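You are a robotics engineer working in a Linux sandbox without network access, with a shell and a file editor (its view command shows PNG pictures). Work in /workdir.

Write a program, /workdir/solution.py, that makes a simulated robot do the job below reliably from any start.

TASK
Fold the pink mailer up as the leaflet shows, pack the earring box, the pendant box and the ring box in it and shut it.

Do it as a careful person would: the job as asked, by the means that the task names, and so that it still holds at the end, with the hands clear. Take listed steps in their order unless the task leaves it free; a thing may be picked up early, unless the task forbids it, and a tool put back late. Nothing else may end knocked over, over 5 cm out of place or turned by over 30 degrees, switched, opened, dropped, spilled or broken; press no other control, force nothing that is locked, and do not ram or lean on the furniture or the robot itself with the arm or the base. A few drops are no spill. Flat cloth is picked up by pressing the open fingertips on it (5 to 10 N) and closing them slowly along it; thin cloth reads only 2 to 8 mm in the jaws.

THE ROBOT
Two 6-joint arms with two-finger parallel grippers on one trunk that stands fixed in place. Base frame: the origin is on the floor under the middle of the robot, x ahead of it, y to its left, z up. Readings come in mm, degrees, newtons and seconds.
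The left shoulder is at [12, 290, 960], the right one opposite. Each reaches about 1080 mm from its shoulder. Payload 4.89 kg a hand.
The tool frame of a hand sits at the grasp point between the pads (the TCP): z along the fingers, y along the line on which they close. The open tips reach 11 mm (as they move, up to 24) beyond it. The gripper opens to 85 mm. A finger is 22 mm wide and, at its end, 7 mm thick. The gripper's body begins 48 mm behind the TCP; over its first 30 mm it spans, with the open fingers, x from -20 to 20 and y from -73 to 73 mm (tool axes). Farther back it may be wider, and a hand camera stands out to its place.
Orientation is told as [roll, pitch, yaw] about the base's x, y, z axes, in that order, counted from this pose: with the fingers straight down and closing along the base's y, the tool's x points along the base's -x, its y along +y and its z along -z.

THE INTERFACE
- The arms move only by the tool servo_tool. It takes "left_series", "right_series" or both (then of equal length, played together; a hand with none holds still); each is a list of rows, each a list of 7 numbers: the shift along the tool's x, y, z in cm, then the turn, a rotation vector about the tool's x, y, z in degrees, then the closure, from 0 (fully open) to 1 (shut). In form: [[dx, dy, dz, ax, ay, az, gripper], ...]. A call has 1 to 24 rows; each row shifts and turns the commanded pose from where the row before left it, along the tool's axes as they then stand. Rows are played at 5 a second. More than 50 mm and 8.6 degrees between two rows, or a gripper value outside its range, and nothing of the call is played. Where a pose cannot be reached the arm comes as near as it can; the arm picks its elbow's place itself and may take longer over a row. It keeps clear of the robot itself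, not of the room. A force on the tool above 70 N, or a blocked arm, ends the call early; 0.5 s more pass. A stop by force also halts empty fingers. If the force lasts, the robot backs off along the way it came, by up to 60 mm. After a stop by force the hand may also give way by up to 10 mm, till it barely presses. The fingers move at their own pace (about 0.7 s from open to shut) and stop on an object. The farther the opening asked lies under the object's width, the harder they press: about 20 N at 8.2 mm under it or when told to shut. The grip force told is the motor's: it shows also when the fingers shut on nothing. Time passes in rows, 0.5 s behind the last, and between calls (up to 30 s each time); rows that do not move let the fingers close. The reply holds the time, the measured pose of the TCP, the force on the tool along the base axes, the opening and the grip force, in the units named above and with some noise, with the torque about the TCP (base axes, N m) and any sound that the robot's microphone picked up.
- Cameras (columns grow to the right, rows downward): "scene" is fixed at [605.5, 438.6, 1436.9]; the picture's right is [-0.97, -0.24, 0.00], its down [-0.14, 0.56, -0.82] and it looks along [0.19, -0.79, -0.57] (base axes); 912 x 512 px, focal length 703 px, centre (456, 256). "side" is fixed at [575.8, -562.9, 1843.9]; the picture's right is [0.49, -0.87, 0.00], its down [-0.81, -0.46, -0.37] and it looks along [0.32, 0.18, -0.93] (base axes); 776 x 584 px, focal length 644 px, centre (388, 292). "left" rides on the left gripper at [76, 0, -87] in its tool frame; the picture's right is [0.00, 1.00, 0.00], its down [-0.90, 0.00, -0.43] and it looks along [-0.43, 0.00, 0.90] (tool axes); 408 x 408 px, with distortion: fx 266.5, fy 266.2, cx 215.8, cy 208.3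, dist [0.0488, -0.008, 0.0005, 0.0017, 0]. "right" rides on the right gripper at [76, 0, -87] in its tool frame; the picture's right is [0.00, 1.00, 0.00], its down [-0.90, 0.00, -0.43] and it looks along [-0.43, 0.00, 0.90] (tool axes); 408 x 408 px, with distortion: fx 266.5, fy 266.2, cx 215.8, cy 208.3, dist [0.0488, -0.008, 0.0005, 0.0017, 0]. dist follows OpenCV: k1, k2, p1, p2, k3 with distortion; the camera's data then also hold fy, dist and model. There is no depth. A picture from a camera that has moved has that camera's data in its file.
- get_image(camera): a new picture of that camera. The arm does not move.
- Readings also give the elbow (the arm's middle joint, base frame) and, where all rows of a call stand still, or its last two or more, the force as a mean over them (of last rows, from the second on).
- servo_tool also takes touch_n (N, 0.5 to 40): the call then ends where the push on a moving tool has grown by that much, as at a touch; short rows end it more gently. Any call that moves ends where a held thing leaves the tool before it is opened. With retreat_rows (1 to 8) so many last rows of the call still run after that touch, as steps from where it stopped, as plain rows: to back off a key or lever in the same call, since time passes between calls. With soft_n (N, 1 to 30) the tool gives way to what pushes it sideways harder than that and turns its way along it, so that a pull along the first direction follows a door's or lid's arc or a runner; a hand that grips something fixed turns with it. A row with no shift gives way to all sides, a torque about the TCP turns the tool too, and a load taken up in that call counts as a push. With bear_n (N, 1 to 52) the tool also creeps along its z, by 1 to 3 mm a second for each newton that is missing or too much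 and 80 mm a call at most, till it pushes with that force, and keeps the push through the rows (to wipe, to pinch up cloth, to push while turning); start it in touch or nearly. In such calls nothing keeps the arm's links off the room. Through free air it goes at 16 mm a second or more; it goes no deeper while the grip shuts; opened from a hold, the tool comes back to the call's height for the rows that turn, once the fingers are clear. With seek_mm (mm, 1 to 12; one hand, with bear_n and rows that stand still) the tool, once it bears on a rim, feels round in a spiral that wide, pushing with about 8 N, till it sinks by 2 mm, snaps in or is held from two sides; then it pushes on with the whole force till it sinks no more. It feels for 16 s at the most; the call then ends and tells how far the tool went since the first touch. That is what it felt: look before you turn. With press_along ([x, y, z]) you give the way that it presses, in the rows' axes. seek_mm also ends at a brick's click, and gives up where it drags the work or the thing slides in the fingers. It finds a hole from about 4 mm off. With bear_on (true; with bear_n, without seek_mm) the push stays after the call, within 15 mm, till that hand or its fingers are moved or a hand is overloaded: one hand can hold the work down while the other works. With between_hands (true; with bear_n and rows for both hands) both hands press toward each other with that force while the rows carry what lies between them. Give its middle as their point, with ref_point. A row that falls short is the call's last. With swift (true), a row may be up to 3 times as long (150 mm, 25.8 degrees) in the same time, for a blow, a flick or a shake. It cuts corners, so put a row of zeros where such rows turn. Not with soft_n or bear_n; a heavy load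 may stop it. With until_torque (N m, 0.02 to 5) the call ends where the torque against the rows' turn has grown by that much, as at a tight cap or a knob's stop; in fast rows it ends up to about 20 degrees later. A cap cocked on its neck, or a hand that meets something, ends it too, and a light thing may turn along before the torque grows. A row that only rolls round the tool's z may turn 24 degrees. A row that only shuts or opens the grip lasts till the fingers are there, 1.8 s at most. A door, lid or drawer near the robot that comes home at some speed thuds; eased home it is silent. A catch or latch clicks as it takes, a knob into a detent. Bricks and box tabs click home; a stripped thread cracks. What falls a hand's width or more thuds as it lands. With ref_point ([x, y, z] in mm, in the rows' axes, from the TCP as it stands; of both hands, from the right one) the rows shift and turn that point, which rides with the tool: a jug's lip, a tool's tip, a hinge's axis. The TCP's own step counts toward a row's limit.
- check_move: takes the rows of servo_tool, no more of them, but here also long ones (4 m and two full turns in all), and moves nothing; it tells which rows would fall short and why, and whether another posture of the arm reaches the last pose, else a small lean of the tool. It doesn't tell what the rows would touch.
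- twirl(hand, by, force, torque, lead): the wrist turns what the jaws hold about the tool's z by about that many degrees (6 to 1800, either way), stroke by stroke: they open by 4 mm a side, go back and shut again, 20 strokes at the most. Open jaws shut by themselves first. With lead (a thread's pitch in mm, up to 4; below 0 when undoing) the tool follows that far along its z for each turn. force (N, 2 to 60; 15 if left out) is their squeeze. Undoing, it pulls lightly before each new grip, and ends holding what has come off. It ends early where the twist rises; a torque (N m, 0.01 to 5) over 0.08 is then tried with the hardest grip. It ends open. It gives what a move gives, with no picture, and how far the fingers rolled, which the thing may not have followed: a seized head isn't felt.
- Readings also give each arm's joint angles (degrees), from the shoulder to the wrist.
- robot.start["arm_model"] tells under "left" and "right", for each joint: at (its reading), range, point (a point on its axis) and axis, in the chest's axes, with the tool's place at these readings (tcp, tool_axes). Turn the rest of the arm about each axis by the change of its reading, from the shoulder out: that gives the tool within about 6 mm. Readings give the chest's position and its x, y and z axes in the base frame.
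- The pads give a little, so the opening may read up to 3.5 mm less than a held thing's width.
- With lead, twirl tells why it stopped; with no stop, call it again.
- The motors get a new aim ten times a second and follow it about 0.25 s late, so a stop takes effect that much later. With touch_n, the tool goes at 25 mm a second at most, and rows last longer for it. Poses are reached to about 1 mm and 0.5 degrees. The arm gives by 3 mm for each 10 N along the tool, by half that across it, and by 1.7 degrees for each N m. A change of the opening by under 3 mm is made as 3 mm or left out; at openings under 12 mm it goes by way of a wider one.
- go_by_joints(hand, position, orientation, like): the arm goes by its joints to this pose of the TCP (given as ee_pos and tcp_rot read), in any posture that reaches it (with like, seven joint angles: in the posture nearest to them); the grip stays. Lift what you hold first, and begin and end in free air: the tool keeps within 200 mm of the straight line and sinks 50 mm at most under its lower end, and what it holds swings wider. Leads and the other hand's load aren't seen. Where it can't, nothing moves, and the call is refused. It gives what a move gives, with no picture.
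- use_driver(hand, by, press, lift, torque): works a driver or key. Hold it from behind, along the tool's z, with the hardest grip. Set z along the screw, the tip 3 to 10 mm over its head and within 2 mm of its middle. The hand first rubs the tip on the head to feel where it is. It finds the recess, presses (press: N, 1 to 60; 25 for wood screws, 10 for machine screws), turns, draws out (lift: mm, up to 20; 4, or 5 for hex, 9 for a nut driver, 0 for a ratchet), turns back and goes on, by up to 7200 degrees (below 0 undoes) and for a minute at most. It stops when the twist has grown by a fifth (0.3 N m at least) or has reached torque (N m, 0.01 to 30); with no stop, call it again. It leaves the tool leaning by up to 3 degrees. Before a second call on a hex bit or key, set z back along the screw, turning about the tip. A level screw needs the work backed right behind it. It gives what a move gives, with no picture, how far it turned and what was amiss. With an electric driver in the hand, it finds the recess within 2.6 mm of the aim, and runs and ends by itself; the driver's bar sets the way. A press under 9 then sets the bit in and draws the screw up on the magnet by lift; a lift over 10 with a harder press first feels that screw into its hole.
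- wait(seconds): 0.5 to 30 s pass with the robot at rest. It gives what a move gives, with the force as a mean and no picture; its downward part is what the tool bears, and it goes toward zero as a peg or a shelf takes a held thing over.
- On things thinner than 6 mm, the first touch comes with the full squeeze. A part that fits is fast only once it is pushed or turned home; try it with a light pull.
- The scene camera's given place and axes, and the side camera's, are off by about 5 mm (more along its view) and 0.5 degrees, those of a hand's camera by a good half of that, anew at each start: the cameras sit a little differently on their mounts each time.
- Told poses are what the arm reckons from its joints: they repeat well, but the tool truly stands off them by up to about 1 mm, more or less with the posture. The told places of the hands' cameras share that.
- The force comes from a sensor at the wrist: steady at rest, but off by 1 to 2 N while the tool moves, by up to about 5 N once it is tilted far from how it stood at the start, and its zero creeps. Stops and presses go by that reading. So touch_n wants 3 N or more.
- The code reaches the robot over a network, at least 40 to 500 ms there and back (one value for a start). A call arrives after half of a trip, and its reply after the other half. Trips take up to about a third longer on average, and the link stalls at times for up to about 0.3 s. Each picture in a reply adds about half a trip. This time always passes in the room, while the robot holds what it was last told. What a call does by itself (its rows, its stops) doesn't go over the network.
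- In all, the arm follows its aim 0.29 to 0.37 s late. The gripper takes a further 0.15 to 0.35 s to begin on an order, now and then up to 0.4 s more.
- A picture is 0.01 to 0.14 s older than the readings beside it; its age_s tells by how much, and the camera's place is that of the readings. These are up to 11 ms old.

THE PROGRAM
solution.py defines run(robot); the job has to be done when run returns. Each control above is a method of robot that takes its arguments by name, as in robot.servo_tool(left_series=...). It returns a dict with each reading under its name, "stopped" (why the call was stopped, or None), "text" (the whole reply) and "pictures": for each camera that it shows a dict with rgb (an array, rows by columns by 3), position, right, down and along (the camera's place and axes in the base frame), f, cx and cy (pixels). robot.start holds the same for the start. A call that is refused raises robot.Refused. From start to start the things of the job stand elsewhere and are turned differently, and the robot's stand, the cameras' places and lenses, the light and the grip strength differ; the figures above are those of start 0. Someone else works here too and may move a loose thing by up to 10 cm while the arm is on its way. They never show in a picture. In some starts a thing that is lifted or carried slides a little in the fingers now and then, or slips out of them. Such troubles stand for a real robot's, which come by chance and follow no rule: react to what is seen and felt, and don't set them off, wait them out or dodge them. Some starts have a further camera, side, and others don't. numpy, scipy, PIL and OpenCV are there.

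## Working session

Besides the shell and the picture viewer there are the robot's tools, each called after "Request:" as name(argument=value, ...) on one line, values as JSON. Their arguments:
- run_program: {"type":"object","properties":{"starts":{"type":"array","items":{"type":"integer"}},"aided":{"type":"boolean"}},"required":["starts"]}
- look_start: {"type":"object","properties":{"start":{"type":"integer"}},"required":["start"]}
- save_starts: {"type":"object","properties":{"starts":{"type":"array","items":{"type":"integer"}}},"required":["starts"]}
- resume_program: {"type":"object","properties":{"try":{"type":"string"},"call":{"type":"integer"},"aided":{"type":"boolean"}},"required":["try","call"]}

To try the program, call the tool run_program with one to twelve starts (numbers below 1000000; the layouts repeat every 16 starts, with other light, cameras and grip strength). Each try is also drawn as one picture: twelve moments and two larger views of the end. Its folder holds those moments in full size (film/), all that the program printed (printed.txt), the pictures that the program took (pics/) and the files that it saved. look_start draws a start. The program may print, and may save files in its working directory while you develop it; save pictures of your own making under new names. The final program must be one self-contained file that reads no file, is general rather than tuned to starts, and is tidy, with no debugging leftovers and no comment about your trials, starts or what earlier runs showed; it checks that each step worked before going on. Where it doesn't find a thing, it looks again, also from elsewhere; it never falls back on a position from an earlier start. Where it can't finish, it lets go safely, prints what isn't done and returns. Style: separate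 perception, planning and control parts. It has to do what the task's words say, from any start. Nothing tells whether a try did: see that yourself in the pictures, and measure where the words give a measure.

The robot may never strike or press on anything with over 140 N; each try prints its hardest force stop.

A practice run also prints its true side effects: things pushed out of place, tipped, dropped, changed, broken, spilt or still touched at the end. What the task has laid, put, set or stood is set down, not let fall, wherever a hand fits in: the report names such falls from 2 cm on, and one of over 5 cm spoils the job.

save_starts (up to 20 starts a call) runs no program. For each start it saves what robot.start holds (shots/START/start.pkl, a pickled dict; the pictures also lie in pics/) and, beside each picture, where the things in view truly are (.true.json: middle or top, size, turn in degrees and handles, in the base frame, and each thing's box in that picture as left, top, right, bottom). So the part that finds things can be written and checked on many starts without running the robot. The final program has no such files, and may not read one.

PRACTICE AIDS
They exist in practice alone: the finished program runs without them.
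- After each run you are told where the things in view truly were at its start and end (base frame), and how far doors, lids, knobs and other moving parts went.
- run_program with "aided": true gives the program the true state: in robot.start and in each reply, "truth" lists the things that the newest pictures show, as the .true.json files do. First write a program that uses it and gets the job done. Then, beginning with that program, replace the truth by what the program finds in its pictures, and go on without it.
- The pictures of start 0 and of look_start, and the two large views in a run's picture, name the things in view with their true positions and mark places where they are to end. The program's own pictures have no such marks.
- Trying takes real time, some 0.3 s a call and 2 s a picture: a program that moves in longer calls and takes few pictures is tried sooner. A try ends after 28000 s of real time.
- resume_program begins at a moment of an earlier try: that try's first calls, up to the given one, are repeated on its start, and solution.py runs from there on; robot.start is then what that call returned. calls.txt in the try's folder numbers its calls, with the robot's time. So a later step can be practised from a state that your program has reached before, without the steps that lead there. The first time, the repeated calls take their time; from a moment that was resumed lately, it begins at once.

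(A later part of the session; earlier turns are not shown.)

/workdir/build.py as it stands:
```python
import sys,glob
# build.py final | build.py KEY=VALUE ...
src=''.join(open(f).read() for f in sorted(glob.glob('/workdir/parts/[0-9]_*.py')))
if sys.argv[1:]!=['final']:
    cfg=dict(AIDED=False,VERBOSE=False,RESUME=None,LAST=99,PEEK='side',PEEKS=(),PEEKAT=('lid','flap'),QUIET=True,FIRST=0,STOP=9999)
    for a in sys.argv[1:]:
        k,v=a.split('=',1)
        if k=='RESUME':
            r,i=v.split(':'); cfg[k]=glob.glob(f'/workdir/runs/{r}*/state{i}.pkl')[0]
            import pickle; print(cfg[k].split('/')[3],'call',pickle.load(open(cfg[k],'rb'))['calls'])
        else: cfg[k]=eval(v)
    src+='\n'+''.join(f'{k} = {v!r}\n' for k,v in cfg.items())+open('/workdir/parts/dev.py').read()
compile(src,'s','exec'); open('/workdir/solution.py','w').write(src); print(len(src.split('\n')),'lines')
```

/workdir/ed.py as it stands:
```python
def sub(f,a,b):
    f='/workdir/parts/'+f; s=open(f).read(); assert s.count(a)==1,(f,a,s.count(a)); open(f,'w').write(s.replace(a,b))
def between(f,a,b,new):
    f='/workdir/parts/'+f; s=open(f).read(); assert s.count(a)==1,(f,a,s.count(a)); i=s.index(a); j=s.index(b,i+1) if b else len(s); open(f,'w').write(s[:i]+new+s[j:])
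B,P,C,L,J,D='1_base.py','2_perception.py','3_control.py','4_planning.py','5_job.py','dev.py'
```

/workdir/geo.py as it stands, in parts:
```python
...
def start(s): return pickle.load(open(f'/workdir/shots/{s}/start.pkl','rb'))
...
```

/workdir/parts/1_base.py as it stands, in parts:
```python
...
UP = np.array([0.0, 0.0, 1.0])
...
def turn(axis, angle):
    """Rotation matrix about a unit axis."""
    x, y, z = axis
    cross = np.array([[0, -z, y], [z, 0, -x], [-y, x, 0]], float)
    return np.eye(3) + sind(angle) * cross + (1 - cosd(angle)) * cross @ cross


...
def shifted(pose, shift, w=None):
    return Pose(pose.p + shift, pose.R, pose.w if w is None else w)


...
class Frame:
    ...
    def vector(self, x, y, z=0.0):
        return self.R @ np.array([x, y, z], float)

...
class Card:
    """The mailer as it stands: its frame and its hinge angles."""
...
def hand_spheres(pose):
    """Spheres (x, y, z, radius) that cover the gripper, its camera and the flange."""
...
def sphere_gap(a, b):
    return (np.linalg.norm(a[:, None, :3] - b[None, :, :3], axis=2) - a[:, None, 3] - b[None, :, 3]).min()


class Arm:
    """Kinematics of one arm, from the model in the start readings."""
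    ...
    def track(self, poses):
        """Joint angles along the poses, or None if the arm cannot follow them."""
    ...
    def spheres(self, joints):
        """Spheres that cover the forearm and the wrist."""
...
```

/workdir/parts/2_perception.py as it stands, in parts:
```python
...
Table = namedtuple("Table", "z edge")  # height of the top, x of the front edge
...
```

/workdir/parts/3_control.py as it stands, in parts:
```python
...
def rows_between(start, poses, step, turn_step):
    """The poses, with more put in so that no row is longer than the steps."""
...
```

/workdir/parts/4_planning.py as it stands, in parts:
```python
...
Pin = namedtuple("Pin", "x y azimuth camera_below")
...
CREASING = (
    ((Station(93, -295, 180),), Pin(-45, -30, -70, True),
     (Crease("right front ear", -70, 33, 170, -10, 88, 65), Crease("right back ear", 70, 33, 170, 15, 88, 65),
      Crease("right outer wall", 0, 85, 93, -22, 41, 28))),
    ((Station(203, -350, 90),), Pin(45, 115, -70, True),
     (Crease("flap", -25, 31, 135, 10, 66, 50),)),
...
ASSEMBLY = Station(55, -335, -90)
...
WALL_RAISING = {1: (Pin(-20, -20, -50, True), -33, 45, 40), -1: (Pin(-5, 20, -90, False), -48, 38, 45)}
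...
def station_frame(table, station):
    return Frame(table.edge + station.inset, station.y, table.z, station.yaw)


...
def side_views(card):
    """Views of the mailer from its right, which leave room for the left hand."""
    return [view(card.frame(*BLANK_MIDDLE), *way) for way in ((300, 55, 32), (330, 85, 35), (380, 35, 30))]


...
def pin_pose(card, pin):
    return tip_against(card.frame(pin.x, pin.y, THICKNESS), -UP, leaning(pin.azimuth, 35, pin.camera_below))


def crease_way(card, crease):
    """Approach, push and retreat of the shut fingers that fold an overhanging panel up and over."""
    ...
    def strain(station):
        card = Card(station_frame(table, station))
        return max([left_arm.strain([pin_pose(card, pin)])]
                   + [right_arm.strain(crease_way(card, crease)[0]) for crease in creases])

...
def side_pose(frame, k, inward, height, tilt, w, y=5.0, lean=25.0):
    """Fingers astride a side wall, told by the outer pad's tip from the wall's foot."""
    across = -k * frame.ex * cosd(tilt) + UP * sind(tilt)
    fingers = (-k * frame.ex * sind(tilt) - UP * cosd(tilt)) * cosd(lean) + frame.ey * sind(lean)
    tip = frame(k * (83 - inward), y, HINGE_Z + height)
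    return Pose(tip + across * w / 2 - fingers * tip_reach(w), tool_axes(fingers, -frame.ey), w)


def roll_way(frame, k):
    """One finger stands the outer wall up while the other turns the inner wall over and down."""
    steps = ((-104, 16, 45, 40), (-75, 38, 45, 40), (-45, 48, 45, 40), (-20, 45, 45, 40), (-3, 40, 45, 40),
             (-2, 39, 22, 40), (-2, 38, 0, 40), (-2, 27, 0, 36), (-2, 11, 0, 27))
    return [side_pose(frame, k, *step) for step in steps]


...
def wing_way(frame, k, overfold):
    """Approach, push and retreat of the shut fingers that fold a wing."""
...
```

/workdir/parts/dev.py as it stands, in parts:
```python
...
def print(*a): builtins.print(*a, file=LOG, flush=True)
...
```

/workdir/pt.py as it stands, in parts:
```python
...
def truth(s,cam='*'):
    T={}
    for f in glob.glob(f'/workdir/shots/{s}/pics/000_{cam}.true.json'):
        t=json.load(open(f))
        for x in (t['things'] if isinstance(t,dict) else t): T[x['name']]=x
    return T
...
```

```bash
cd /workdir; cat parts/dev.py; sed -n '/def project/,/def silhouette/p' parts/2_perception.py; python3 build.py RESUME=073_start31:2 FIRST=2 LAST=2 VERBOSE=True STOP=30
```

```text
# ---------------------------------------------------------------- development only
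import pickle, os, sys, traceback, time
np.set_printoptions(suppress=True, precision=1, linewidth=160)
CALLS = [0]; TRUTH = {}; REC = []
import builtins
LOG = open('log.txt', 'w')
def print(*a): builtins.print(*a, file=LOG, flush=True)
def short(n): return ''.join(w[0] for w in n.split()) if ' ' in n else n
def things(r):
    t = r.get('truth', []); return t['things'] if isinstance(t, dict) else t
def true_card(T, prev=None):
    m = T['pink mailer']; A = dict(prev.angles) if prev else {}
    fr = Frame(m['centre'][0], m['centre'][1], 740, m['yaw'])
    for k, x in T.items():
        if 'now' in x and k.startswith('pink mailer '):
            A[k[12:].replace('lid wing', 'wing').replace('tuck ', '')] = x['now']
    for k, x in T.items():
        if k.endswith(' ear') and k.startswith('pink mailer'):
            w = k.split()[3] + ' wall'; sg = 1 if 'back' in k else -1; a = np.array(x['axis']) * (1 if 'left' in k else -1) * sg
            if 'pink mailer ' + w not in T: A[w] = math.degrees(math.atan2(a[2], sg * a @ fr.ey))
    return Card(fr, A)
def describe(T, est=None, doubtful=()):
    if 'pink mailer' not in T: return ''
    c = true_card(T); m = T['pink mailer']
    s = f"{c.frame.o[:2]} {m['yaw']} t{m['tilt']} "
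    if est: s += f"err {c.frame.local(est.frame.o)[:2]} {wrap(est.frame.yaw - c.frame.yaw):.1f} "
    s += ' '.join(f'{short(k)}={v:.0f}' + (f'({est.angle(k):.0f})' if est and (k in doubtful or abs(est.angle(k) - v) > 4) else '') for k, v in sorted(c.angles.items())
                  if k in doubtful or (est and abs(est.angle(k) - v) > 4) or (not QUIET and abs(v) > 1.5))
    for n in BOXES:
        if est and n in T and np.abs(c.frame.local(T[n]['centre'])[:2]).max() < 100: s += f" | {n[:4]} {c.frame.local(T[n]['centre'])[:2].round()} {wrap(T[n]['yaw'] - m['yaw'], 90):.0f}{' t%d' % T[n]['tilt'] if T[n]['tilt'] else ''}"
    return s
class Counting:
    def __init__(s, r): s.r = r; s.start = r.start; s.Refused = r.Refused
    def servo_tool(s, **k):
        CALLS[0] += 1; r = s.r.servo_tool(**k); h = 'left' if 'left_series' in k else 'right'; f = np.array(r[h + '_contact_force'])
        if VERBOSE or (r['stopped'] and 'as much' not in str(r['stopped'])) or r.get('heard') or np.linalg.norm(f) > 45:
            print(' ', CALLS[0], h[0], np.array(r[h + '_ee_pos']), 'F', f, 'o', r[h + '_opening'], re.sub(r'stopped in |\(\w+ hand\): the ', '', str(r['stopped'] or ''))[:30], r.get('heard') or '')
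        return r
    def get_image(s, **k):
        CALLS[0] += 1; r = s.r.get_image(**k); TRUTH.clear(); TRUTH.update({x['name']: x for x in things(r)}); return r
def dump_card(c): return c and (c.frame.o, c.frame.yaw, dict(c.angles))
class DevEyes(Eyes):
    def shot(s, pic, spheres):
        x = Eyes.shot(s, pic, spheres); x.rec = dict(pic=pic, spheres=spheres, mount=s.mount, truth=dict(TRUTH), call=CALLS[0], line=[f.name for f in traceback.extract_stack()[-7:-1]]); REC.append(x.rec); return x
    def calibrate(s, shots, card):
        c = Eyes.calibrate(s, shots, card); print(CALLS[0], 'calib z %.1f' % card.frame.o[2], s.mount[:3], np.round(s.mount[3:], 2).tolist(), describe(TRUTH, c)); return c
    def fit_card(s, shots, guess, doubtful=()):
        c = Eyes.fit_card(s, shots, guess, doubtful); shots[-1].rec.update(guess=dump_card(guess), doubtful=doubtful, n=len(shots), card=dump_card(c))
        print(CALLS[0], 'card %.2f' % s.share, describe(TRUTH, c, doubtful) if TRUTH else c and (c.frame.o[:2], round(c.frame.yaw, 1), {k: round(c.angle(k)) for k in doubtful}))
        if AIDED and 'pink mailer' in TRUTH:
            t = true_card(TRUTH, guess); return Card(t.frame, {**guess.angles, **{k: t.angle(k) for k in doubtful}})
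        return c
    def find_box(s, shots, name, z, *a):
        b = Eyes.find_box(s, shots, name, z, *a); shots[-1].rec.update(box=name); x = next((h.rec['truth'][name] for h in shots[::-1] if name in h.rec['truth']), None)
        e = b and x and (b.o[:2] - x['centre'][:2], round(wrap(b.yaw - x['yaw'], 90), 1))
        if (b or x and JOB[0].card is None) and (VERBOSE or not b or s.score < 0.6 or (e and (np.linalg.norm(e[0]) > 2.5 or abs(e[1]) > 2))): print(CALLS[0], name[:4], '%.2f' % s.score, b and b.o[:2], e, x and x['tilt'])
        return b
def peek(s):
    s.link.picture(PEEK); m = TRUTH.get('pink mailer'); c = m and true_card(TRUTH)
    print(CALLS[0], 'pk', m and (*m['centre'], m['yaw'], m['tilt']), m and ' '.join(f'{short(k)}={c.angles[k]:.0f}' for k in PEEKAT if k in c.angles),
          *[f'| {h.side[0]} {s.card.frame.local(h.pose().p)} F{h.force() - h.tare} o{h.opening()}' for h in (s.left, s.right) if np.linalg.norm(h.pose().p - s.card.frame.o) < 220])
    if CALLS[0] > STOP: raise Trouble('stop')
Job.peek = peek
def run(robot):
    robot = Counting(robot); first = 0
    if RESUME:
        st = pickle.load(open(RESUME, 'rb')); robot.start = {**st['start'], **robot.start}
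    job = Job(robot); job.eyes = DevEyes(); JOB.append(job)
    if RESUME:
        first, CALLS[0] = FIRST or st['i'], st['calls']; job.table = Table(*st['table']); job.clear = st['clear']
        job.card = st['card'] and Card(Frame(*st['card'][0], st['card'][1]), st['card'][2]); job.boxes = {n: Frame(*o, y) for n, (o, y) in st['boxes'].items()}
        job.eyes.__dict__.update(st['eyes']); job.spots = {n: Frame(*o, y) for n, (o, y) in st.get('spots', st['boxes']).items()}
        for h, a in zip((job.left, job.right), st['aims']): h.aim = Pose(*a)
    try:
        for i, (name, step) in enumerate(job.steps()):
            if i < first: continue
            pickle.dump(dict(i=i, calls=CALLS[0], table=tuple(job.table), clear=job.clear, card=dump_card(job.card), eyes=job.eyes.__dict__,
                             boxes={n: (b.o, b.yaw) for n, b in job.boxes.items()}, spots={n: (b.o, b.yaw) for n, b in job.spots.items()}, aims=[tuple(h.aim) for h in (job.left, job.right)], start={k: v for k, v in robot.start.items() if k not in ('pictures', 'truth')}), open(f'state{i}.pkl', 'wb'))
            if i > LAST: break
            print('==', i, name, 'call', CALLS[0], job.table.edge if i == 1 else ''); step()
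    except Trouble as e:
        print(CALLS[0], 'TROUBLE', e, [f.name for f in traceback.extract_tb(e.__traceback__)][1:]); builtins.print(CALLS[0], 'TROUBLE', e)
    except Exception:
        print(CALLS[0], traceback.format_exc()[-900:]); builtins.print('CRASH')
    pickle.dump(REC, open('rec.pkl', 'wb'))
_follow = Hand.follow
def follow(s, poses, *a, **k):
    r = _follow(s, poses, *a, **k); e = s.pose().p - s.aim.p; l = s.force() - s.tare
    if np.linalg.norm(e) > 13 + 0.35 * np.linalg.norm(l) and 'bear_n' not in k: print(CALLS[0], 'OFF', s.side, s.aim.p, e, l, s.joints())
    return r
Hand.follow = follow
def peek_after(cls, name):
    f = getattr(cls, name)
    def g(s, *a, **k):
        r = f(s, *a, **k); JOB[0].peek(); return r
    setattr(cls, name, g)
JOB = []
for c, n in PEEKS: peek_after(globals()[c], n)
    def project(self, points):
        local = (np.asarray(points) - self.place) @ self.axes
        flat = np.clip(local[..., :2] / np.maximum(local[..., 2:], 1.0), -1.5, 1.5)
        x, y = flat[..., 0], flat[..., 1]
        k1, k2, p1, p2, k3 = self.distortion
        r2 = x * x + y * y
        radial = 1 + r2 * (k1 + r2 * (k2 + r2 * k3))
        return self.centre + self.focal * np.stack([x * radial + 2 * p1 * x * y + p2 * (r2 + 2 * x * x),
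                                                    y * radial + 2 * p2 * x * y + p1 * (r2 + 2 * y * y)], axis=-1)


def sample(image, pixels):
    """The image's values at pixel places of any shape; 0 outside it."""
    flat = np.asarray(pixels, np.float32).reshape(-1, 2)
    padded = np.resize(flat, (-(-len(flat) // 256) * 256 or 256, 2)).reshape(-1, 256, 2)
    values = cv2.remap(image, padded, None, cv2.INTER_LINEAR)
    return values.reshape(-1, *image.shape[2:])[:len(flat)].reshape(np.shape(pixels)[:-1] + image.shape[2:])


class Plan:
    """A level grid over the table, rows along x and columns along y."""

    def __init__(self, z, cell, xs=(420, 1240), ys=(-1000, 150)):
        self.cell, self.origin = cell, np.array([xs[0], ys[0]], float)
        x, y = np.meshgrid(np.arange(*xs, cell), np.arange(*ys, cell), indexing="ij")
        self.points = np.dstack([x, y, np.full(x.shape, z)]).astype(float)

    def of(self, shot, image):
        """A shot's image laid on the grid, and where the shot covers the grid."""
        pixels = shot.project(self.points)
        return sample(image, pixels), sample(shot.open, pixels) > 0.9

    def at(self, image, points):
        return sample(image, ((np.asarray(points)[..., :2] - self.origin) / self.cell)[..., ::-1])


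# ---- the mailer

def rim_samples(outline):
    """Points along an outline, and the outward direction at each."""
    corners = np.array(outline, float)
    after = np.roll(corners, -1, axis=0)
    sense = np.sign((corners[:, 0] * after[:, 1] - corners[:, 1] * after[:, 0]).sum())
    points, normals = [], []
    for a, b in zip(corners, after):
        count = max(1, round(np.linalg.norm(b - a) / 4))
        points += [a + (b - a) * (i + 0.5) / count for i in range(count)]
        normals += [sense * unit([b[1] - a[1], a[0] - b[0]])] * count
    return np.array(points), np.array(normals)


RIMS = {name: rim_samples(panel.outline) for name, panel in PANELS.items()}
HINGES = [name for name, panel in PANELS.items() if panel.parent]


def facing_points(card, name, shot, points):
    """Points of a panel's outline in the base frame, on the face that the camera sees."""
    R, t = card.placed(name)
    face = THICKNESS if (shot.place - t) @ R[:, 2] > HINGE_Z else 0.0
    return np.c_[points, np.full(len(points), face)] @ R.T + t


def silhouette(card, shot):
073_start31 call 55
1851 lines
```

Request:
resume_program(try="073_start31", call=55, aided=true)

```text
start 31: the program ran to its end; ended at 285 s after 65 calls; force stops 0; side effects: none; picture: runs/074_start31/film.png
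truly, at the start (base frame, mm): pink mailer middle [822.0, -468.0, 741.0], turned -78.0 degrees; earring box middle [765.0, -229.0, 750.0], turned 81.0 degrees; pink mailer inside top [826.0, -468.0, 743.0], turned -78.0 degrees; pendant box middle [652.0, -259.0, 749.0], turned 36.0 degrees; ring box middle [845.0, -223.0, 752.0], turned -31.0 degrees; polish jar middle [705.0, -85.0, 760.0], turned -90.0 degrees; cleaner bottle middle [705.0, -142.0, 773.0], turned -90.0 degrees; wax stick middle [763.0, -85.0, 763.0], turned -90.0 degrees; pink mailer front wall middle [751.0, -484.0, 741.0], turned to 0.0 degrees (shut 90.0, open 0.0); pink mailer left front ear middle [731.0, -385.0, 741.0], turned to -0.0 degrees (shut 90.0, open 0.0); ear back tin middle [767.0, -142.0, 760.0], turned -90.0 degrees; dusting brush middle [815.0, -85.0, 772.0], turned -90.0 degrees; pink mailer right front ear middle [774.0, -582.0, 741.0], turned to -0.0 degrees (shut 90.0, open 0.0); yellow cloth middle [831.0, 78.0, 756.0], its own corners [[731.0, 109.0, 752.0], [751.0, 40.0, 752.0], [916.0, 64.0, 741.0], [904.0, 160.0, 741.0]], 29% lying open; pink mailer left outer wall middle [799.0, -363.0, 741.0], turned to -0.0 degrees (shut 90.0, open 0.0); buffing block middle [843.0, -142.0, 758.0], turned -90.0 degrees
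truly, at the end (base frame, mm): pink mailer middle [688.0, -293.0, 742.0], turned -179.0 degrees; earring box middle [733.0, -745.0, 750.0], turned 90.0 degrees; pink mailer inside top [688.0, -297.0, 743.0], turned -179.0 degrees; pendant box middle [648.0, -745.0, 749.0], turned 90.0 degrees; ring box middle [821.0, -745.0, 752.0], turned 0.0 degrees; pink mailer back wall middle [689.0, -367.0, 742.0], turned to 0.0 degrees (shut 90.0, open 0.0); pink mailer front wall middle [688.0, -221.0, 742.0], turned to 0.4 degrees (shut 90.0, open 0.0); pink mailer right outer wall middle [581.0, -295.0, 741.0], turned to -0.1 degrees (shut 90.0, open 0.0); pink mailer left outer wall middle [796.0, -292.0, 742.0], turned to -0.0 degrees (shut 90.0, open 0.0); pink mailer left back ear middle [790.0, -364.0, 742.0], turned to 0.3 degrees (shut 90.0, open 0.0); pink mailer right back ear middle [588.0, -366.0, 742.0], turned to 0.1 degrees (shut 90.0, open 0.0); cleaner bottle middle [705.0, -142.0, 773.0], turned -90.0 degrees; pink mailer lid middle [690.0, -438.0, 742.0], turned to 0.0 degrees (shut 90.0, open 0.0); pink mailer right front ear middle [587.0, -223.0, 742.0], turned to 0.2 degrees (shut 90.0, open 0.0); pink mailer left front ear middle [788.0, -221.0, 742.0], turned to 0.1 degrees (shut 90.0, open 0.0); pink mailer right wall top middle [553.0, -295.0, 741.0], turned to 0.3 degrees (shut 90.0, open 0.0)
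truly, parts that move: pink mailer front wall turns from 90 (shut) to 0 (open) degrees: 0 at the start, 0 to 0.4 on the way, 0.4 at the end; pink mailer left front ear turns from 90 (shut) to 0 (open) degrees: -0 at the start, -0 to 0.1 on the way, 0.1 at the end; pink mailer right front ear turns from 90 (shut) to 0 (open) degrees: -0 at the start, -0 to 0.2 on the way, 0.2 at the end; pink mailer left outer wall turns from 90 (shut) to 0 (open) degrees: -0 at the start, -0 to -0 on the way, -0 at the end; pink mailer left wall top turns from 90 (shut) to 0 (open) degrees: -0 at the start, -0 to 0.2 on the way, 0.2 at the end; pink mailer left inner wall turns from 90 (shut) to 0 (open) degrees: 0 at the start, 0 to 0 on the way, 0 at the end; pink mailer right outer wall turns from 90 (shut) to 0 (open) degrees: -0 at the start, -0.1 to -0 on the way, -0.1 at the end; pink mailer right wall top turns from 90 (shut) to 0 (open) degrees: -0 at the start, -0 to 0.3 on the way, 0.3 at the end
120 TROUBLE the mailer could not be pinned down
```

```bash
cd /workdir; cat runs/074_start31/log.txt | head -50; ls runs/074_start31/film runs/074_start31/pics
```

```text
== 2 creasing the right side call 55 
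  56 r [ 841.  -464.2 1028.4] F [ 0.  -0.4 -0.2] o 85.2  
57 card 0.99 [ 822. -468.] -78.0 t0 err [ 1.2 -0.2] 0.0 
  58 r [ 848.8 -592.6  778.3] F [ 0.1 -0.3  0.2] o 85.2  
  59 r [ 848.8 -592.8  757.9] F [ 0.4 -0.2  0.5] o 85.2  
  60 r [ 848.8 -592.5  753.2] F [ 0.3 -0.4  1.2] o 85.2 row 1 force on the tool change 
  61 r [ 683.8 -535.5  752. ] F [3.4 0.1 8.6] o 85.6  
  62 r [ 682.1 -535.4  786.9] F [-0.1  0.1 -0.2] o 85.2  
  63 r [ 704.4 -411.2 1029.6] F [ 0.3 -0.1 -0.4] o 85.2  
64 card 1.00 [ 718. -410.] -99.0 t0 err [ 1.  -0.2] -0.1 
  65 r [ 736.7 -287.5  777. ] F [ 0.2 -0.3  0.3] o 85.2  
  66 r [ 737.3 -287.   758.4] F [ 0.4 -0.7  0.2] o 85.2  
  67 r [ 738.1 -286.6  752.9] F [ 0.4 -0.2  1.2] o 85.2 row 1 force on the tool change 
  68 r [ 818.5 -306.1  752.2] F [-4.1  1.4 11.5] o 85.9  
  69 r [ 819.4 -298.   752. ] F [ 2.5 -4.  10. ] o 86.5  
  70 r [ 817.5 -295.9  786.6] F [ 0.3 -0.2 -0.1] o 85.2  
  71 r [ 687.3 -315.  1030.2] F [ 0.2 -0.3 -0.5] o 85.2  
72 card 0.99 [ 693. -285.] -172.0 t0 err [0.3 1. ] -0.0 
  73 r [ 817.5 -268.   777.6] F [ 0.3 -0.1  0.1] o 85.2  
  74 r [ 817.5 -269.3  757.8] F [0.2 0.3 0.1] o 85.2  
  75 r [ 817.8 -269.2  752.9] F [0.4 0.1 1. ] o 85.2 row 1 force on the tool change 
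  76 r [ 814.6 -294.   752.2] F [ 0.1  4.1 10.8] o 85.9  
  77 r [ 813.9 -295.7  786.7] F [ 0.4 -0.5 -0.6] o 85.2  
  78 r [ 689.1 -314.7 1030. ] F [ 0.3 -0.5 -0.4] o 85.2  
79 card 1.00 [ 689. -288.] 180.0 t0 err [-0.2  1.2] -0.6 
  80 r [ 598.  -466.   993.8] F [ 0.8 -1.   0.3] o 85.2  
  81 l [ 733.4 -255.6  808.1] F [-0.4  0.3  0.8] o 0.0  
  82 l [ 732.8 -254.6  781.3] F [ 1.4  0.5 15.3] o 0.0  
  83 l [ 732.8 -254.2  779.9] F [0.  0.8 0.7] o 0.0 row 1 force on the tool change 
  84 r [ 598.  -465.9  993.8] F [ 1.  -0.8 -0.2] o 85.2  
  85 l [ 722.3 -225.6  882.3] F [-0.6  0.5  0.5] o 0.0  
  86 l [520.2 220.4 998.9] F [ 0.  -0.5  0.1] o 0.0  
  87 r [ 687.8 -309.4 1029.6] F [ 0.3 -0.8  0. ] o 85.2  
88 card 0.99 [ 689. -288.] 180.0 t0 err [-0.4  1.1] -0.6 
  89 r [ 816.3 -290.8  778.1] F [ 0.6 -0.2  0.2] o 85.2  
  90 r [ 815.9 -290.1  757.3] F [ 0.3 -0.1  0.1] o 85.2  
  91 r [ 815.7 -290.1  752.7] F [0.5 0.1 1. ] o 85.2 row 1 force on the tool change 
  92 r [ 815.  -293.6  752.4] F [ 1.5  3.6 10.3] o 85.6  
  93 r [ 813.5 -295.4  786.6] F [-0.4 -0.3  0.3] o 85.2  
  94 r [ 688.2 -314.5 1030. ] F [ 0.8  0.  -0.5] o 85.2  
95 card 0.99 [ 688. -293.] -179.0 t0 err [-0.2  1.3] -0.8 
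  96 r [ 597.  -470.8  994.6] F [ 0.5 -0.6 -0.3] o 85.2  
  97 l [ 731.  -259.9  807.6] F [-0.3  0.6  0.8] o 0.0  
  98 l [ 732.  -258.9  782.2] F [-0.5  0.7  1.1] o 0.0 row 1 force on the tool change 
  99 r [ 597.4 -471.6  993.5] F [ 0.8 -0.1  0. ] o 85.2  
  100 l [ 720.4 -228.7  883.4] F [-0.7  0.6  0.2] o 0.0  
  101 l [519.7 220.1 999.4] F [-0.2 -0.1  0.4] o 0.0  
  102 r [ 686.9 -313.6 1030.7] F [-0.3  0.1 -0.2] o 85.2  
103 card 0.99 [ 688. -293.] -179.0 t0 err [-0.5  1.1] -0.8 
  104 r [ 598.  -471.4  993.2] F [ 0.4 -0.5  0.2] o 85.2  
runs/074_start31/film:
00_0s.png
01_19s.png
02_44s.png
03_59s.png
04_78s.png
05_98s.png
06_122s.png
07_151s.png
08_179s.png
09_202s.png
10_240s.png
11_285s.png

runs/074_start31/pics:
073_right.json
073_right.png
075_right.json
075_right.png
084_right.json
084_right.png
095_right.json
095_right.png
103_right.json
103_right.png
114_right.json
114_right.png
122_right.json
122_right.png
132_right.json
132_right.png
142_right.json
142_right.png
151_right.json
151_right.png
```

View /workdir/runs/074_start31/film.png

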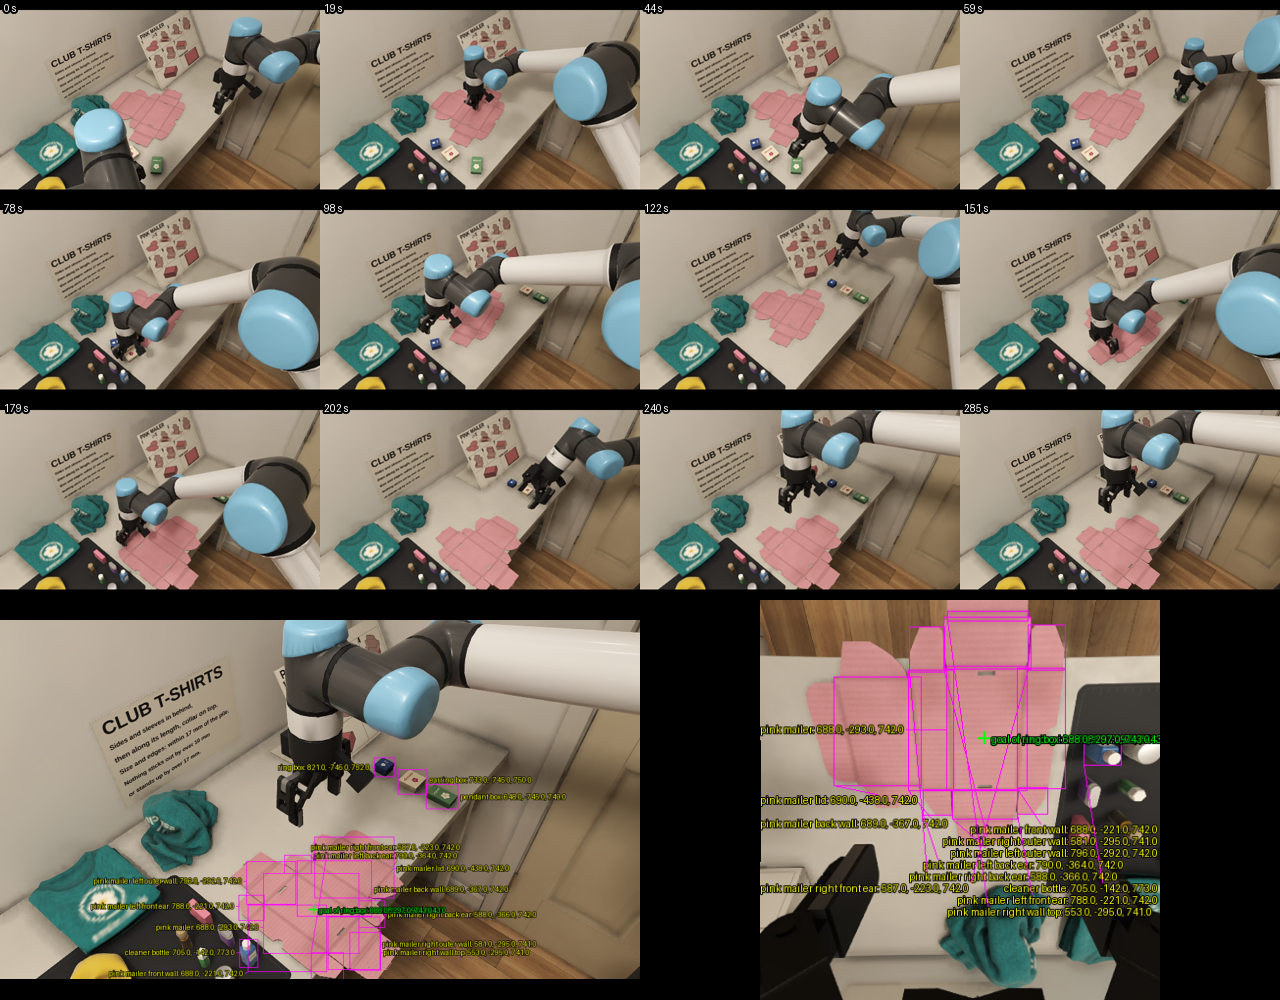

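```bash
cd /workdir; cat gaps.py; cat pt.py; python3 - <<'E'
import json,glob
for s in (11,15):
    seen={}
    for f in glob.glob(f'/workdir/shots/{s}/pics/*.true.json')+glob.glob(f'/workdir/shots/{s+16}/pics/*.true.json'):
        t=json.load(open(f)); t=t['things'] if isinstance(t,dict) else t
        for x in t:
            if 'mailer' not in x['name']: seen[x['name']]={k:x.get(k) for k in ('centre','size','yaw')}
    print(s)
    for k,v in seen.items(): print('  ',k,v)
E
```

```text
from pt import *
import card as cm
st=pickle.load(open('shots/0/start.pkl','rb')); arm=Arm(st,'right'); L=Arm(st,'left')
def grid(name):
    o=np.array(PANELS[name].outline,np.float32); lo,hi=o.min(0),o.max(0)
    return np.array([(x,y,HINGE_Z) for x in np.arange(lo[0],hi[0]+.1,3) for y in np.arange(lo[1],hi[1]+.1,3) if cv2.pointPolygonTest(o,(float(x),float(y)),False)>=0]+[(*p,HINGE_Z) for p in RIMS[name][0]])
G={n:grid(n) for n in PANELS}
def gaps(card,pose,skip=()):
    out={}
    for n in PANELS:
        if n in skip: continue
        R,t=card.placed(n); out[n]=cm.hand_dist((G[n]@R.T+t-pose.p)@pose.R,1-pose.w/85).min()-HINGE_Z
    return out
if __name__=='__main__':
  import pt
  for i,j,azs in((0,2,(0,-22)),(2,1,(10,25,35,42)),(2,2,(25,47)),(0,1,(15,)),(0,0,(-10,)),(2,0,(42,)),(1,0,(10,))):
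    stn,pin,crs=CREASING[i]; card=Card(station_frame(Table(740,590),stn),{c.name:c.rest for c in crs[:j]})
    for az in azs:
      for tilt in(36,28):
        pt.CREASING_TILT=tilt; cr=crs[j]._replace(azimuth=az); a,p,r=crease_way(card,cr); C=arm.track(a+p[::3]+r)
        W=rows_between(a[0],a[1:],8,8); g1=min(min((v,k) for k,v in gaps(card,w).items()) for w in W)
        g2=min(min((v,k) for k,v in gaps(card,w,CARRIED[cr.name]+[PANELS[cr.name].parent]).items()) for w in p+r)
        print(cr.name,az,tilt,'%.0f'%(C[:,2]+.3*np.maximum(C[:,3]-220,0)).max(),'%.1f %s'%g1,'| %.1f %s'%g2)
import glob,json,pickle,numpy as np,cv2,time,sys
src=''.join(open(f).read() for f in sorted(glob.glob('/workdir/parts/[0-9]_*.py'))); exec(compile(src,'sol','exec'))
np.set_printoptions(suppress=True,precision=2,linewidth=170)
def truth(s,cam='*'):
    T={}
    for f in glob.glob(f'/workdir/shots/{s}/pics/000_{cam}.true.json'):
        t=json.load(open(f))
        for x in (t['things'] if isinstance(t,dict) else t): T[x['name']]=x
    return T
def start_shot(s,cam):
    st=pickle.load(open(f'/workdir/shots/{s}/start.pkl','rb')); sp=[]
    for h in('left','right'):
        R=Rotation.from_euler('xyz',st[h+'_tcp_rot'],degrees=True).as_matrix()@FINGERS_DOWN; sp.append(hand_spheres(Pose(np.array(st[h+'_ee_pos']),R,85.)))
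    return Shot(st['pictures'][cam],np.vstack(sp))
def draw(shot,card=None,boxes={},k=1.5,text=''):
    im=cv2.resize(np.clip(shot.rgb*210*(.55+.45*shot.open[...,None]),0,255).astype(np.uint8)[...,::-1],None,fx=k,fy=k,interpolation=cv2.INTER_CUBIC).copy()
    if card:
        p,o,px,n=outline_points(card,shot); d,c=pink_edges(shot,px,n,3)
        for q,dd,cc in zip(px,d,c): cv2.circle(im,tuple(np.round(((q+.5)*k-.5)*16).astype(int)),16,(0,160,0) if abs(dd)<1.3 and cc>.3 else (0,0,255),-1,cv2.LINE_AA,4)
    for n,b in boxes.items():
        if b is None: continue
        s=BOXES[n]; P=shot.project(np.array([b(x*s[0]/2,y*s[1]/2,s[2]) for x,y in((1,1),(1,-1),(-1,-1),(-1,1))]))
        cv2.polylines(im,[np.round(((P+.5)*k-.5)*16).astype(np.int32)],True,(255,0,255),1,cv2.LINE_AA,4)
    cv2.putText(im,text,(4,16),0,.5,(0,255,255),1); return im
def sheet(ims,n=3):
    ims=ims+[np.zeros_like(ims[0])]*(-len(ims)%n); cv2.imwrite('/workdir/pics/a.png',np.vstack([np.hstack(ims[i:i+n]) for i in range(0,len(ims),n)]))
11
   earring box {'centre': [728.0, -214.0, 750.0], 'size': [52.0, 52.0, 20.0], 'yaw': -16.0}
   pendant box {'centre': [920.0, -274.0, 749.0], 'size': [40.0, 66.0, 18.0], 'yaw': -124.0}
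   ring box {'centre': [683.0, -298.0, 752.0], 'size': [38.0, 38.0, 24.0], 'yaw': -28.0}
   polish jar {'centre': [755.0, -85.0, 760.0], 'size': [31.0, 31.0, 40.0], 'yaw': -90.0}
   cleaner bottle {'centre': [755.0, -142.0, 773.0], 'size': [22.0, 22.0, 66.0], 'yaw': -90.0}
   wax stick {'centre': [813.0, -85.0, 763.0], 'size': [18.0, 16.0, 46.0], 'yaw': -90.0}
   ear back tin {'centre': [817.0, -142.0, 760.0], 'size': [15.0, 35.0, 40.0], 'yaw': -90.0}
   dusting brush {'centre': [865.0, -85.0, 772.0], 'size': [20.0, 20.0, 64.0], 'yaw': -90.0}
   yellow cloth {'centre': [881.0, 78.0, 756.0], 'size': None, 'yaw': None}
   buffing block {'centre': [893.0, -142.0, 758.0], 'size': [16.0, 54.0, 36.0], 'yaw': -90.0}
15
   earring box {'centre': [765.0, -229.0, 750.0], 'size': [52.0, 52.0, 20.0], 'yaw': 81.0}
   pendant box {'centre': [652.0, -259.0, 749.0], 'size': [40.0, 66.0, 18.0], 'yaw': 36.0}
   ring box {'centre': [845.0, -223.0, 752.0], 'size': [38.0, 38.0, 24.0], 'yaw': -31.0}
   polish jar {'centre': [705.0, -85.0, 760.0], 'size': [31.0, 31.0, 40.0], 'yaw': -90.0}
   cleaner bottle {'centre': [705.0, -142.0, 773.0], 'size': [22.0, 22.0, 66.0], 'yaw': -90.0}
   wax stick {'centre': [763.0, -85.0, 763.0], 'size': [18.0, 16.0, 46.0], 'yaw': -90.0}
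   ear back tin {'centre': [767.0, -142.0, 760.0], 'size': [15.0, 35.0, 40.0], 'yaw': -90.0}
   dusting brush {'centre': [815.0, -85.0, 772.0], 'size': [20.0, 20.0, 64.0], 'yaw': -90.0}
   yellow cloth {'centre': [831.0, 78.0, 756.0], 'size': None, 'yaw': None}
   buffing block {'centre': [843.0, -142.0, 758.0], 'size': [16.0, 54.0, 36.0], 'yaw': -90.0}
```

```bash
cd /workdir; cat > t_keep.py <<'E'
from pt import *
def mat_things():
    out={}
    for s in range(16):
        T={}
        for k in range(s,56,16): T.update(truth(k))
        edge=646 if s in (0,3,7,11,12) else 596
        out[s]=(edge,[(n,np.array(x['centre']),np.array(x['size']),x['yaw']) for n,x in T.items() if 'mailer' not in n and ' box' not in n and x.get('size')])
    return out
M=mat_things()
def clearance(poses,edge,things):
    best=(1e9,'')
    for pose in poses:
        S=hand_spheres(pose)
        for n,c,size,yaw in things:
            d=np.maximum(abs((S[:,:3]-c)@turn(UP,yaw))-size/2,0); g=(np.linalg.norm(d,axis=1)-S[:,3]).min()
            best=min(best,(round(g,1),n))
    return best
def worst(f):
    return min((clearance(f(Table(740,e)),e,th),s) for s,(e,th) in M.items() if th)
if __name__=='__main__':
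    for s,(e,th) in M.items(): print(s,e,[(n[:9],int(c[0]-e),int(c[1]),int(z[2])) for n,c,z,y in th if c[1]<-60])
    for i,(stns,pin,crs) in enumerate(CREASING):
        for stn in stns: print('pin',i,stn,worst(lambda t:[pin_pose(Card(station_frame(t,stn)),pin)]))
    for s in (1,-1): print('wallpin',s,worst(lambda t:[pin_pose(Card(station_frame(t,ASSEMBLY)),WALL_RAISING[s][0])]))
    F=lambda t:station_frame(t,ASSEMBLY)
    def roll(t):
        w=roll_way(F(t),-1); return rows_between(shifted(w[0],F(t).vector(-40,0,110)),[shifted(w[0],F(t).vector(-40,0))]+w,10,5)
    print('roll',worst(roll))
    print('hold',worst(lambda t:[side_pose(F(t),-1,-10,25,0,26,y=-8)]))
    print('wing',worst(lambda t:sum(wing_way(F(t),-1,204),[])))
E
python3 t_keep.py
```

```text
0 646 []
1 596 []
2 596 []
3 646 [('cleaner b', 109, -92, 66), ('ear back ', 171, -92, 40), ('buffing b', 247, -92, 36)]
4 596 [('cleaner b', 109, -92, 66), ('ear back ', 171, -92, 40), ('buffing b', 247, -92, 36)]
5 596 []
6 596 []
7 646 [('cleaner b', 109, -92, 66), ('ear back ', 171, -92, 40), ('buffing b', 247, -92, 36)]
8 596 []
9 596 []
10 596 []
11 646 [('polish ja', 109, -85, 40), ('cleaner b', 109, -142, 66), ('wax stick', 167, -85, 46), ('ear back ', 171, -142, 40), ('dusting b', 219, -85, 64), ('buffing b', 247, -142, 36)]
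12 646 []
13 596 [('cleaner b', 109, -92, 66), ('ear back ', 171, -92, 40), ('buffing b', 247, -92, 36)]
14 596 [('cleaner b', 109, -92, 66), ('ear back ', 171, -92, 40), ('buffing b', 247, -92, 36)]
15 596 [('polish ja', 109, -85, 40), ('cleaner b', 109, -142, 66), ('wax stick', 167, -85, 46), ('ear back ', 171, -142, 40), ('dusting b', 219, -85, 64), ('buffing b', 247, -142, 36)]
pin 0 Station(inset=93, y=-295, yaw=180) ((np.float64(-19.9), 'cleaner bottle'), 11)
pin 1 Station(inset=203, y=-350, yaw=90) ((np.float64(38.3), 'cleaner bottle'), 11)
pin 2 Station(inset=61, y=-385, yaw=25) ((np.float64(63.7), 'cleaner bottle'), 11)
pin 2 Station(inset=78, y=-385, yaw=15) ((np.float64(53.6), 'cleaner bottle'), 11)
pin 2 Station(inset=93, y=-385, yaw=5) ((np.float64(51.7), 'cleaner bottle'), 11)
wallpin 1 ((np.float64(96.5), 'cleaner bottle'), 11)
wallpin -1 ((np.float64(58.6), 'cleaner bottle'), 11)
roll ((np.float64(24.3), 'polish jar'), 11)
hold ((np.float64(86.7), 'cleaner bottle'), 11)
wing ((np.float64(26.9), 'cleaner bottle'), 3)
```

```bash
cd /workdir; cat > t_pin.py <<'E'
from t_keep import *
import pt
st=pickle.load(open('shots/0/start.pkl','rb')); RA=Arm(st,'right'); LA=Arm(st,'left')
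def full(arm,pose,j): return np.vstack([hand_spheres(pose),arm.spheres(j)])
stns,pin,crs=CREASING[0]
ways={}
for e in (596,646):
    card=Card(station_frame(Table(740,e),stns[0])); W=[]
    for c in crs:
        a,p,r=crease_way(card,c); w=a+p[::2]+r; W+=[full(RA,q,j) for q,j in zip(w,RA.track(w))]
    v=side_views(card)[0]; W.append(full(RA,v,RA.track([v])[0])); ways[e]=(card,np.vstack(W))
for x,y in((-45,-30),(-45,0),(-45,20),(-60,10)):
  for az in(-110,-90,-70,-50,-30):
    for cb in(True,False):
        P=Pin(x,y,az,cb); out=[]
        for e,(card,W) in ways.items():
            pose=pin_pose(card,P); j=LA.track([pose])
            if j is None: out.append('none'); continue
            out.append('gap %4.0f strain %4.0f roll %4.0f'%(sphere_gap(full(LA,pose,j[0]),W),LA.strain([pose]),j[0][-1]))
        print(P[:],'things %5.0f'%worst(lambda t:[pin_pose(Card(station_frame(t,stns[0])),P)])[0][0],*out,sep=' | ')
E
python3 t_pin.py
```

```text
(-45, -30, -110, True) | things    -1 | gap   52 strain   -4 roll  -79 | none
(-45, -30, -110, False) | things    30 | gap   52 strain   -4 roll  101 | none
(-45, -30, -90, True) | things    -6 | gap   37 strain  -23 roll  -55 | gap   37 strain   -4 roll  -57
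(-45, -30, -90, False) | things     9 | gap   37 strain  -23 roll  125 | gap   37 strain   -4 roll  123
(-45, -30, -70, True) | things   -20 | gap   30 strain  -32 roll  -33 | gap   30 strain  -18 roll  -34
(-45, -30, -70, False) | things     7 | gap   30 strain  -32 roll  147 | gap   30 strain  -18 roll  146
(-45, -30, -50, True) | things    21 | gap    3 strain  -35 roll  -12 | gap    3 strain  -22 roll  -14
(-45, -30, -50, False) | things    27 | gap    7 strain  -35 roll  168 | gap    7 strain  -22 roll  166
(-45, -30, -30, True) | things    36 | gap  -34 strain  -33 roll    7 | gap  -34 strain  -21 roll    5
(-45, -30, -30, False) | things    36 | gap  -30 strain  -33 roll -173 | gap  -32 strain  -21 roll -175
(-45, 0, -110, True) | things    10 | none | none
(-45, 0, -110, False) | things    49 | none | none
(-45, 0, -90, True) | things    -2 | gap   42 strain  -15 roll  -53 | none
(-45, 0, -90, False) | things    30 | gap   42 strain  -15 roll  127 | none
(-45, 0, -70, True) | things    -3 | gap   29 strain  -25 roll  -31 | gap   26 strain   -8 roll  -33
(-45, 0, -70, False) | things    32 | gap   28 strain  -25 roll  149 | gap   26 strain   -8 roll  147
(-45, 0, -50, True) | things    37 | gap   -9 strain  -28 roll  -11 | gap  -12 strain  -13 roll  -12
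(-45, 0, -50, False) | things    53 | gap   -9 strain  -28 roll  169 | gap  -12 strain  -13 roll  168
(-45, 0, -30, True) | things    64 | gap  -53 strain  -25 roll    9 | gap  -55 strain  -10 roll    7
(-45, 0, -30, False) | things    64 | gap  -53 strain  -25 roll -171 | gap  -56 strain  -10 roll -173
(-45, 20, -110, True) | things    26 | none | none
(-45, 20, -110, False) | things    65 | none | none
(-45, 20, -90, True) | things    14 | gap   44 strain   -8 roll  -52 | none
(-45, 20, -90, False) | things    45 | gap   44 strain   -8 roll  128 | none
(-45, 20, -70, True) | things    17 | gap   13 strain  -19 roll  -30 | gap   10 strain    2 roll  -32
(-45, 20, -70, False) | things    48 | gap   13 strain  -19 roll  150 | gap   10 strain    2 roll  148
(-45, 20, -50, True) | things    52 | gap  -25 strain  -22 roll  -10 | gap  -28 strain   -5 roll  -12
(-45, 20, -50, False) | things    71 | gap  -25 strain  -22 roll  170 | gap  -28 strain   -5 roll  168
(-45, 20, -30, True) | things    84 | gap  -69 strain  -19 roll    9 | gap  -72 strain   -1 roll    8
(-45, 20, -30, False) | things    84 | gap  -69 strain  -19 roll -171 | gap  -72 strain   -1 roll -172
(-60, 10, -110, True) | things    18 | none | none
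(-60, 10, -110, False) | things    57 | none | none
(-60, 10, -90, True) | things    11 | gap   58 strain   -5 roll  -53 | none
(-60, 10, -90, False) | things    44 | gap   58 strain   -5 roll  127 | none
(-60, 10, -70, True) | things     7 | gap   26 strain  -17 roll  -31 | gap   23 strain    7 roll  -33
(-60, 10, -70, False) | things    40 | gap   26 strain  -17 roll  149 | gap   23 strain    7 roll  147
(-60, 10, -50, True) | things    36 | gap  -12 strain  -21 roll  -11 | gap  -14 strain   -3 roll  -12
(-60, 10, -50, False) | things    58 | gap  -12 strain  -21 roll  169 | gap  -14 strain   -3 roll  168
(-60, 10, -30, True) | things    76 | gap  -54 strain  -18 roll    8 | gap  -57 strain    1 roll    7
(-60, 10, -30, False) | things    76 | gap  -54 strain  -18 roll -172 | gap  -57 strain    1 roll -173
```

```bash
cd /workdir; python3 - <<'E'
from ed import *
sub(L,"Pin(-45, -30, -70, True)","Pin(-45, -3, -70, False)")
E
ls -d runs/07[0-3]*; for r in runs/073_start9 runs/073_start19 runs/073_start23 runs/073_start12 runs/073_start14; do echo $r; sed -n '/== 9/,$p' $r/log.txt | cut -c1-230; done
```

```text
runs/070_start11
runs/070_start15
runs/070_start3
runs/070_start4
runs/070_start6
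runs/070_start7
runs/071_start11
runs/072_start11
runs/073_start12
runs/073_start14
runs/073_start19
runs/073_start23
runs/073_start31
runs/073_start9
runs/073_start9
== 9 shutting the lid call 407 
411 card 0.89 [ 656. -337.] -92.0 t0 err [-0.1  0. ] -0.7 lid=-1(-2) | earr [39.  2.] -1 | pend [-46.   0.] 0 | ring [-7.  2.] -1
  428 r [ 621.4 -334.7  885.6] F [0.3 0.  0. ] o 35.6 row 2 held thing left the tool 
433 card 0.94 [ 650. -338.] -93.0 t0 err [-0.3  0.5] 0.1 flap=100(88) lid=76(77) | earr [40.  3.] 0 | pend [-48.  -1.] 0 | ring [-8.  2.] 0
  440 r [ 617.4 -335.4  884.7] F [ 0.1  0.1 -0.4] o 36.0 row 2 held thing left the tool 
445 card 0.93 [ 645. -338.] -93.0 t0 err [-0.4  0.6] 0.3 flap=100(88) lid=76(77) | earr [40.  3.] 0 | pend [-47.  -0.] 0 | ring [-8.  3.] 0
456 card 0.87 [ 645. -337.] -92.0 t0 err [0.2 0.6] -0.6 lid=92(115) | earr [41.  2.] -1 | pend [-46.   0.] -1 | ring [-7.  2.] -1
runs/073_start19
== 9 shutting the lid call 405 
409 card 0.86 [ 708. -341.] -92.0 t0 err [0.2 0.7] -0.3 lid=-1(-1) | earr [39.  0.] 0 | pend [-45.   2.] 0 | ring [-6. -0.] 0
  426 r [ 674.8 -340.   884.5] F [-0.5  0.3  0.4] o 34.0 row 2 held thing left the tool 
431 card 0.93 [ 703. -342.] -92.0 t0 err [0.  0.3] -0.5 flap=101(88) lid=75(76) | earr [41.  0.] -1 | pend [-48.   1.] 0 | ring [-8. -0.] 0
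442 card 0.93 [ 702. -341.] -92.0 t0 err [0.8 1.2] -0.5 lid=92(112) | earr [42.  1.] -1 | pend [-48.   2.] 0 | ring [-7.  1.] 0
runs/073_start23
== 9 shutting the lid call 392 
396 card 0.79 [ 706. -338.] -91.0 t0 err [-0.1  1.7] -0.0 lid=-1(-2) | earr [40.  2.] 0 | pend [-45.   3.] 0 | ring [-5. -1.] 1
  413 r [ 673.7 -336.9  886.1] F [-1.9  0.4  0.4] o 36.8 row 2 held thing left the tool 
418 card 0.93 [ 700. -339.] -91.0 t0 err [0.1 1.5] 0.2 flap=101(88) lid=73(74) | earr [38.  2.] 0 | pend [-47.   2.] 1 | ring [-7. -1.] 0
429 card 0.91 [ 700. -338.] -91.0 t0 err [0.4 1.5] 0.2 lid=92(115) | earr [39.  2.] 0 | pend [-47.   1.] 1 | ring [-6. -1.] 1
runs/073_start12
== 9 shutting the lid call 403 
407 card 0.90 [ 707. -334.] -91.0 t0 err [0.1 0.4] 0.3 lid=-1(-2) | earr [40.  3.] 0 | pend [-44.   1.] 0 | ring [-5.  2.] 0
428 card 0.95 [ 708. -334.] -91.0 t0 err [0.1 0.6] 0.4 lid=92(117) | earr [42.  3.] 0 | pend [-46.   1.] 0 | ring [-5.  2.] 0
runs/073_start14
== 9 shutting the lid call 401 
405 card 0.84 [ 658. -334.] -94.0 t0 err [0.1 1.2] -0.5 lid=-1(-1) | earr [40. -1.] 0 | pend [-44.   4.] 0 | ring [-6.  2.] 0
426 card 0.92 [ 659. -333.] -95.0 t0 err [0.  0.6] -0.5 lid=92(112) | earr [42. -1.] 0 | pend [-48.   3.] 0 | ring [-6.  0.] 0
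```

```bash
cd /workdir; python3 build.py RESUME=073_start9:9 FIRST=9 VERBOSE=True "PEEK='right'" "PEEKS=[('Hand','follow')]" STOP=465
```

```text
073_start9 call 407
1851 lines
```

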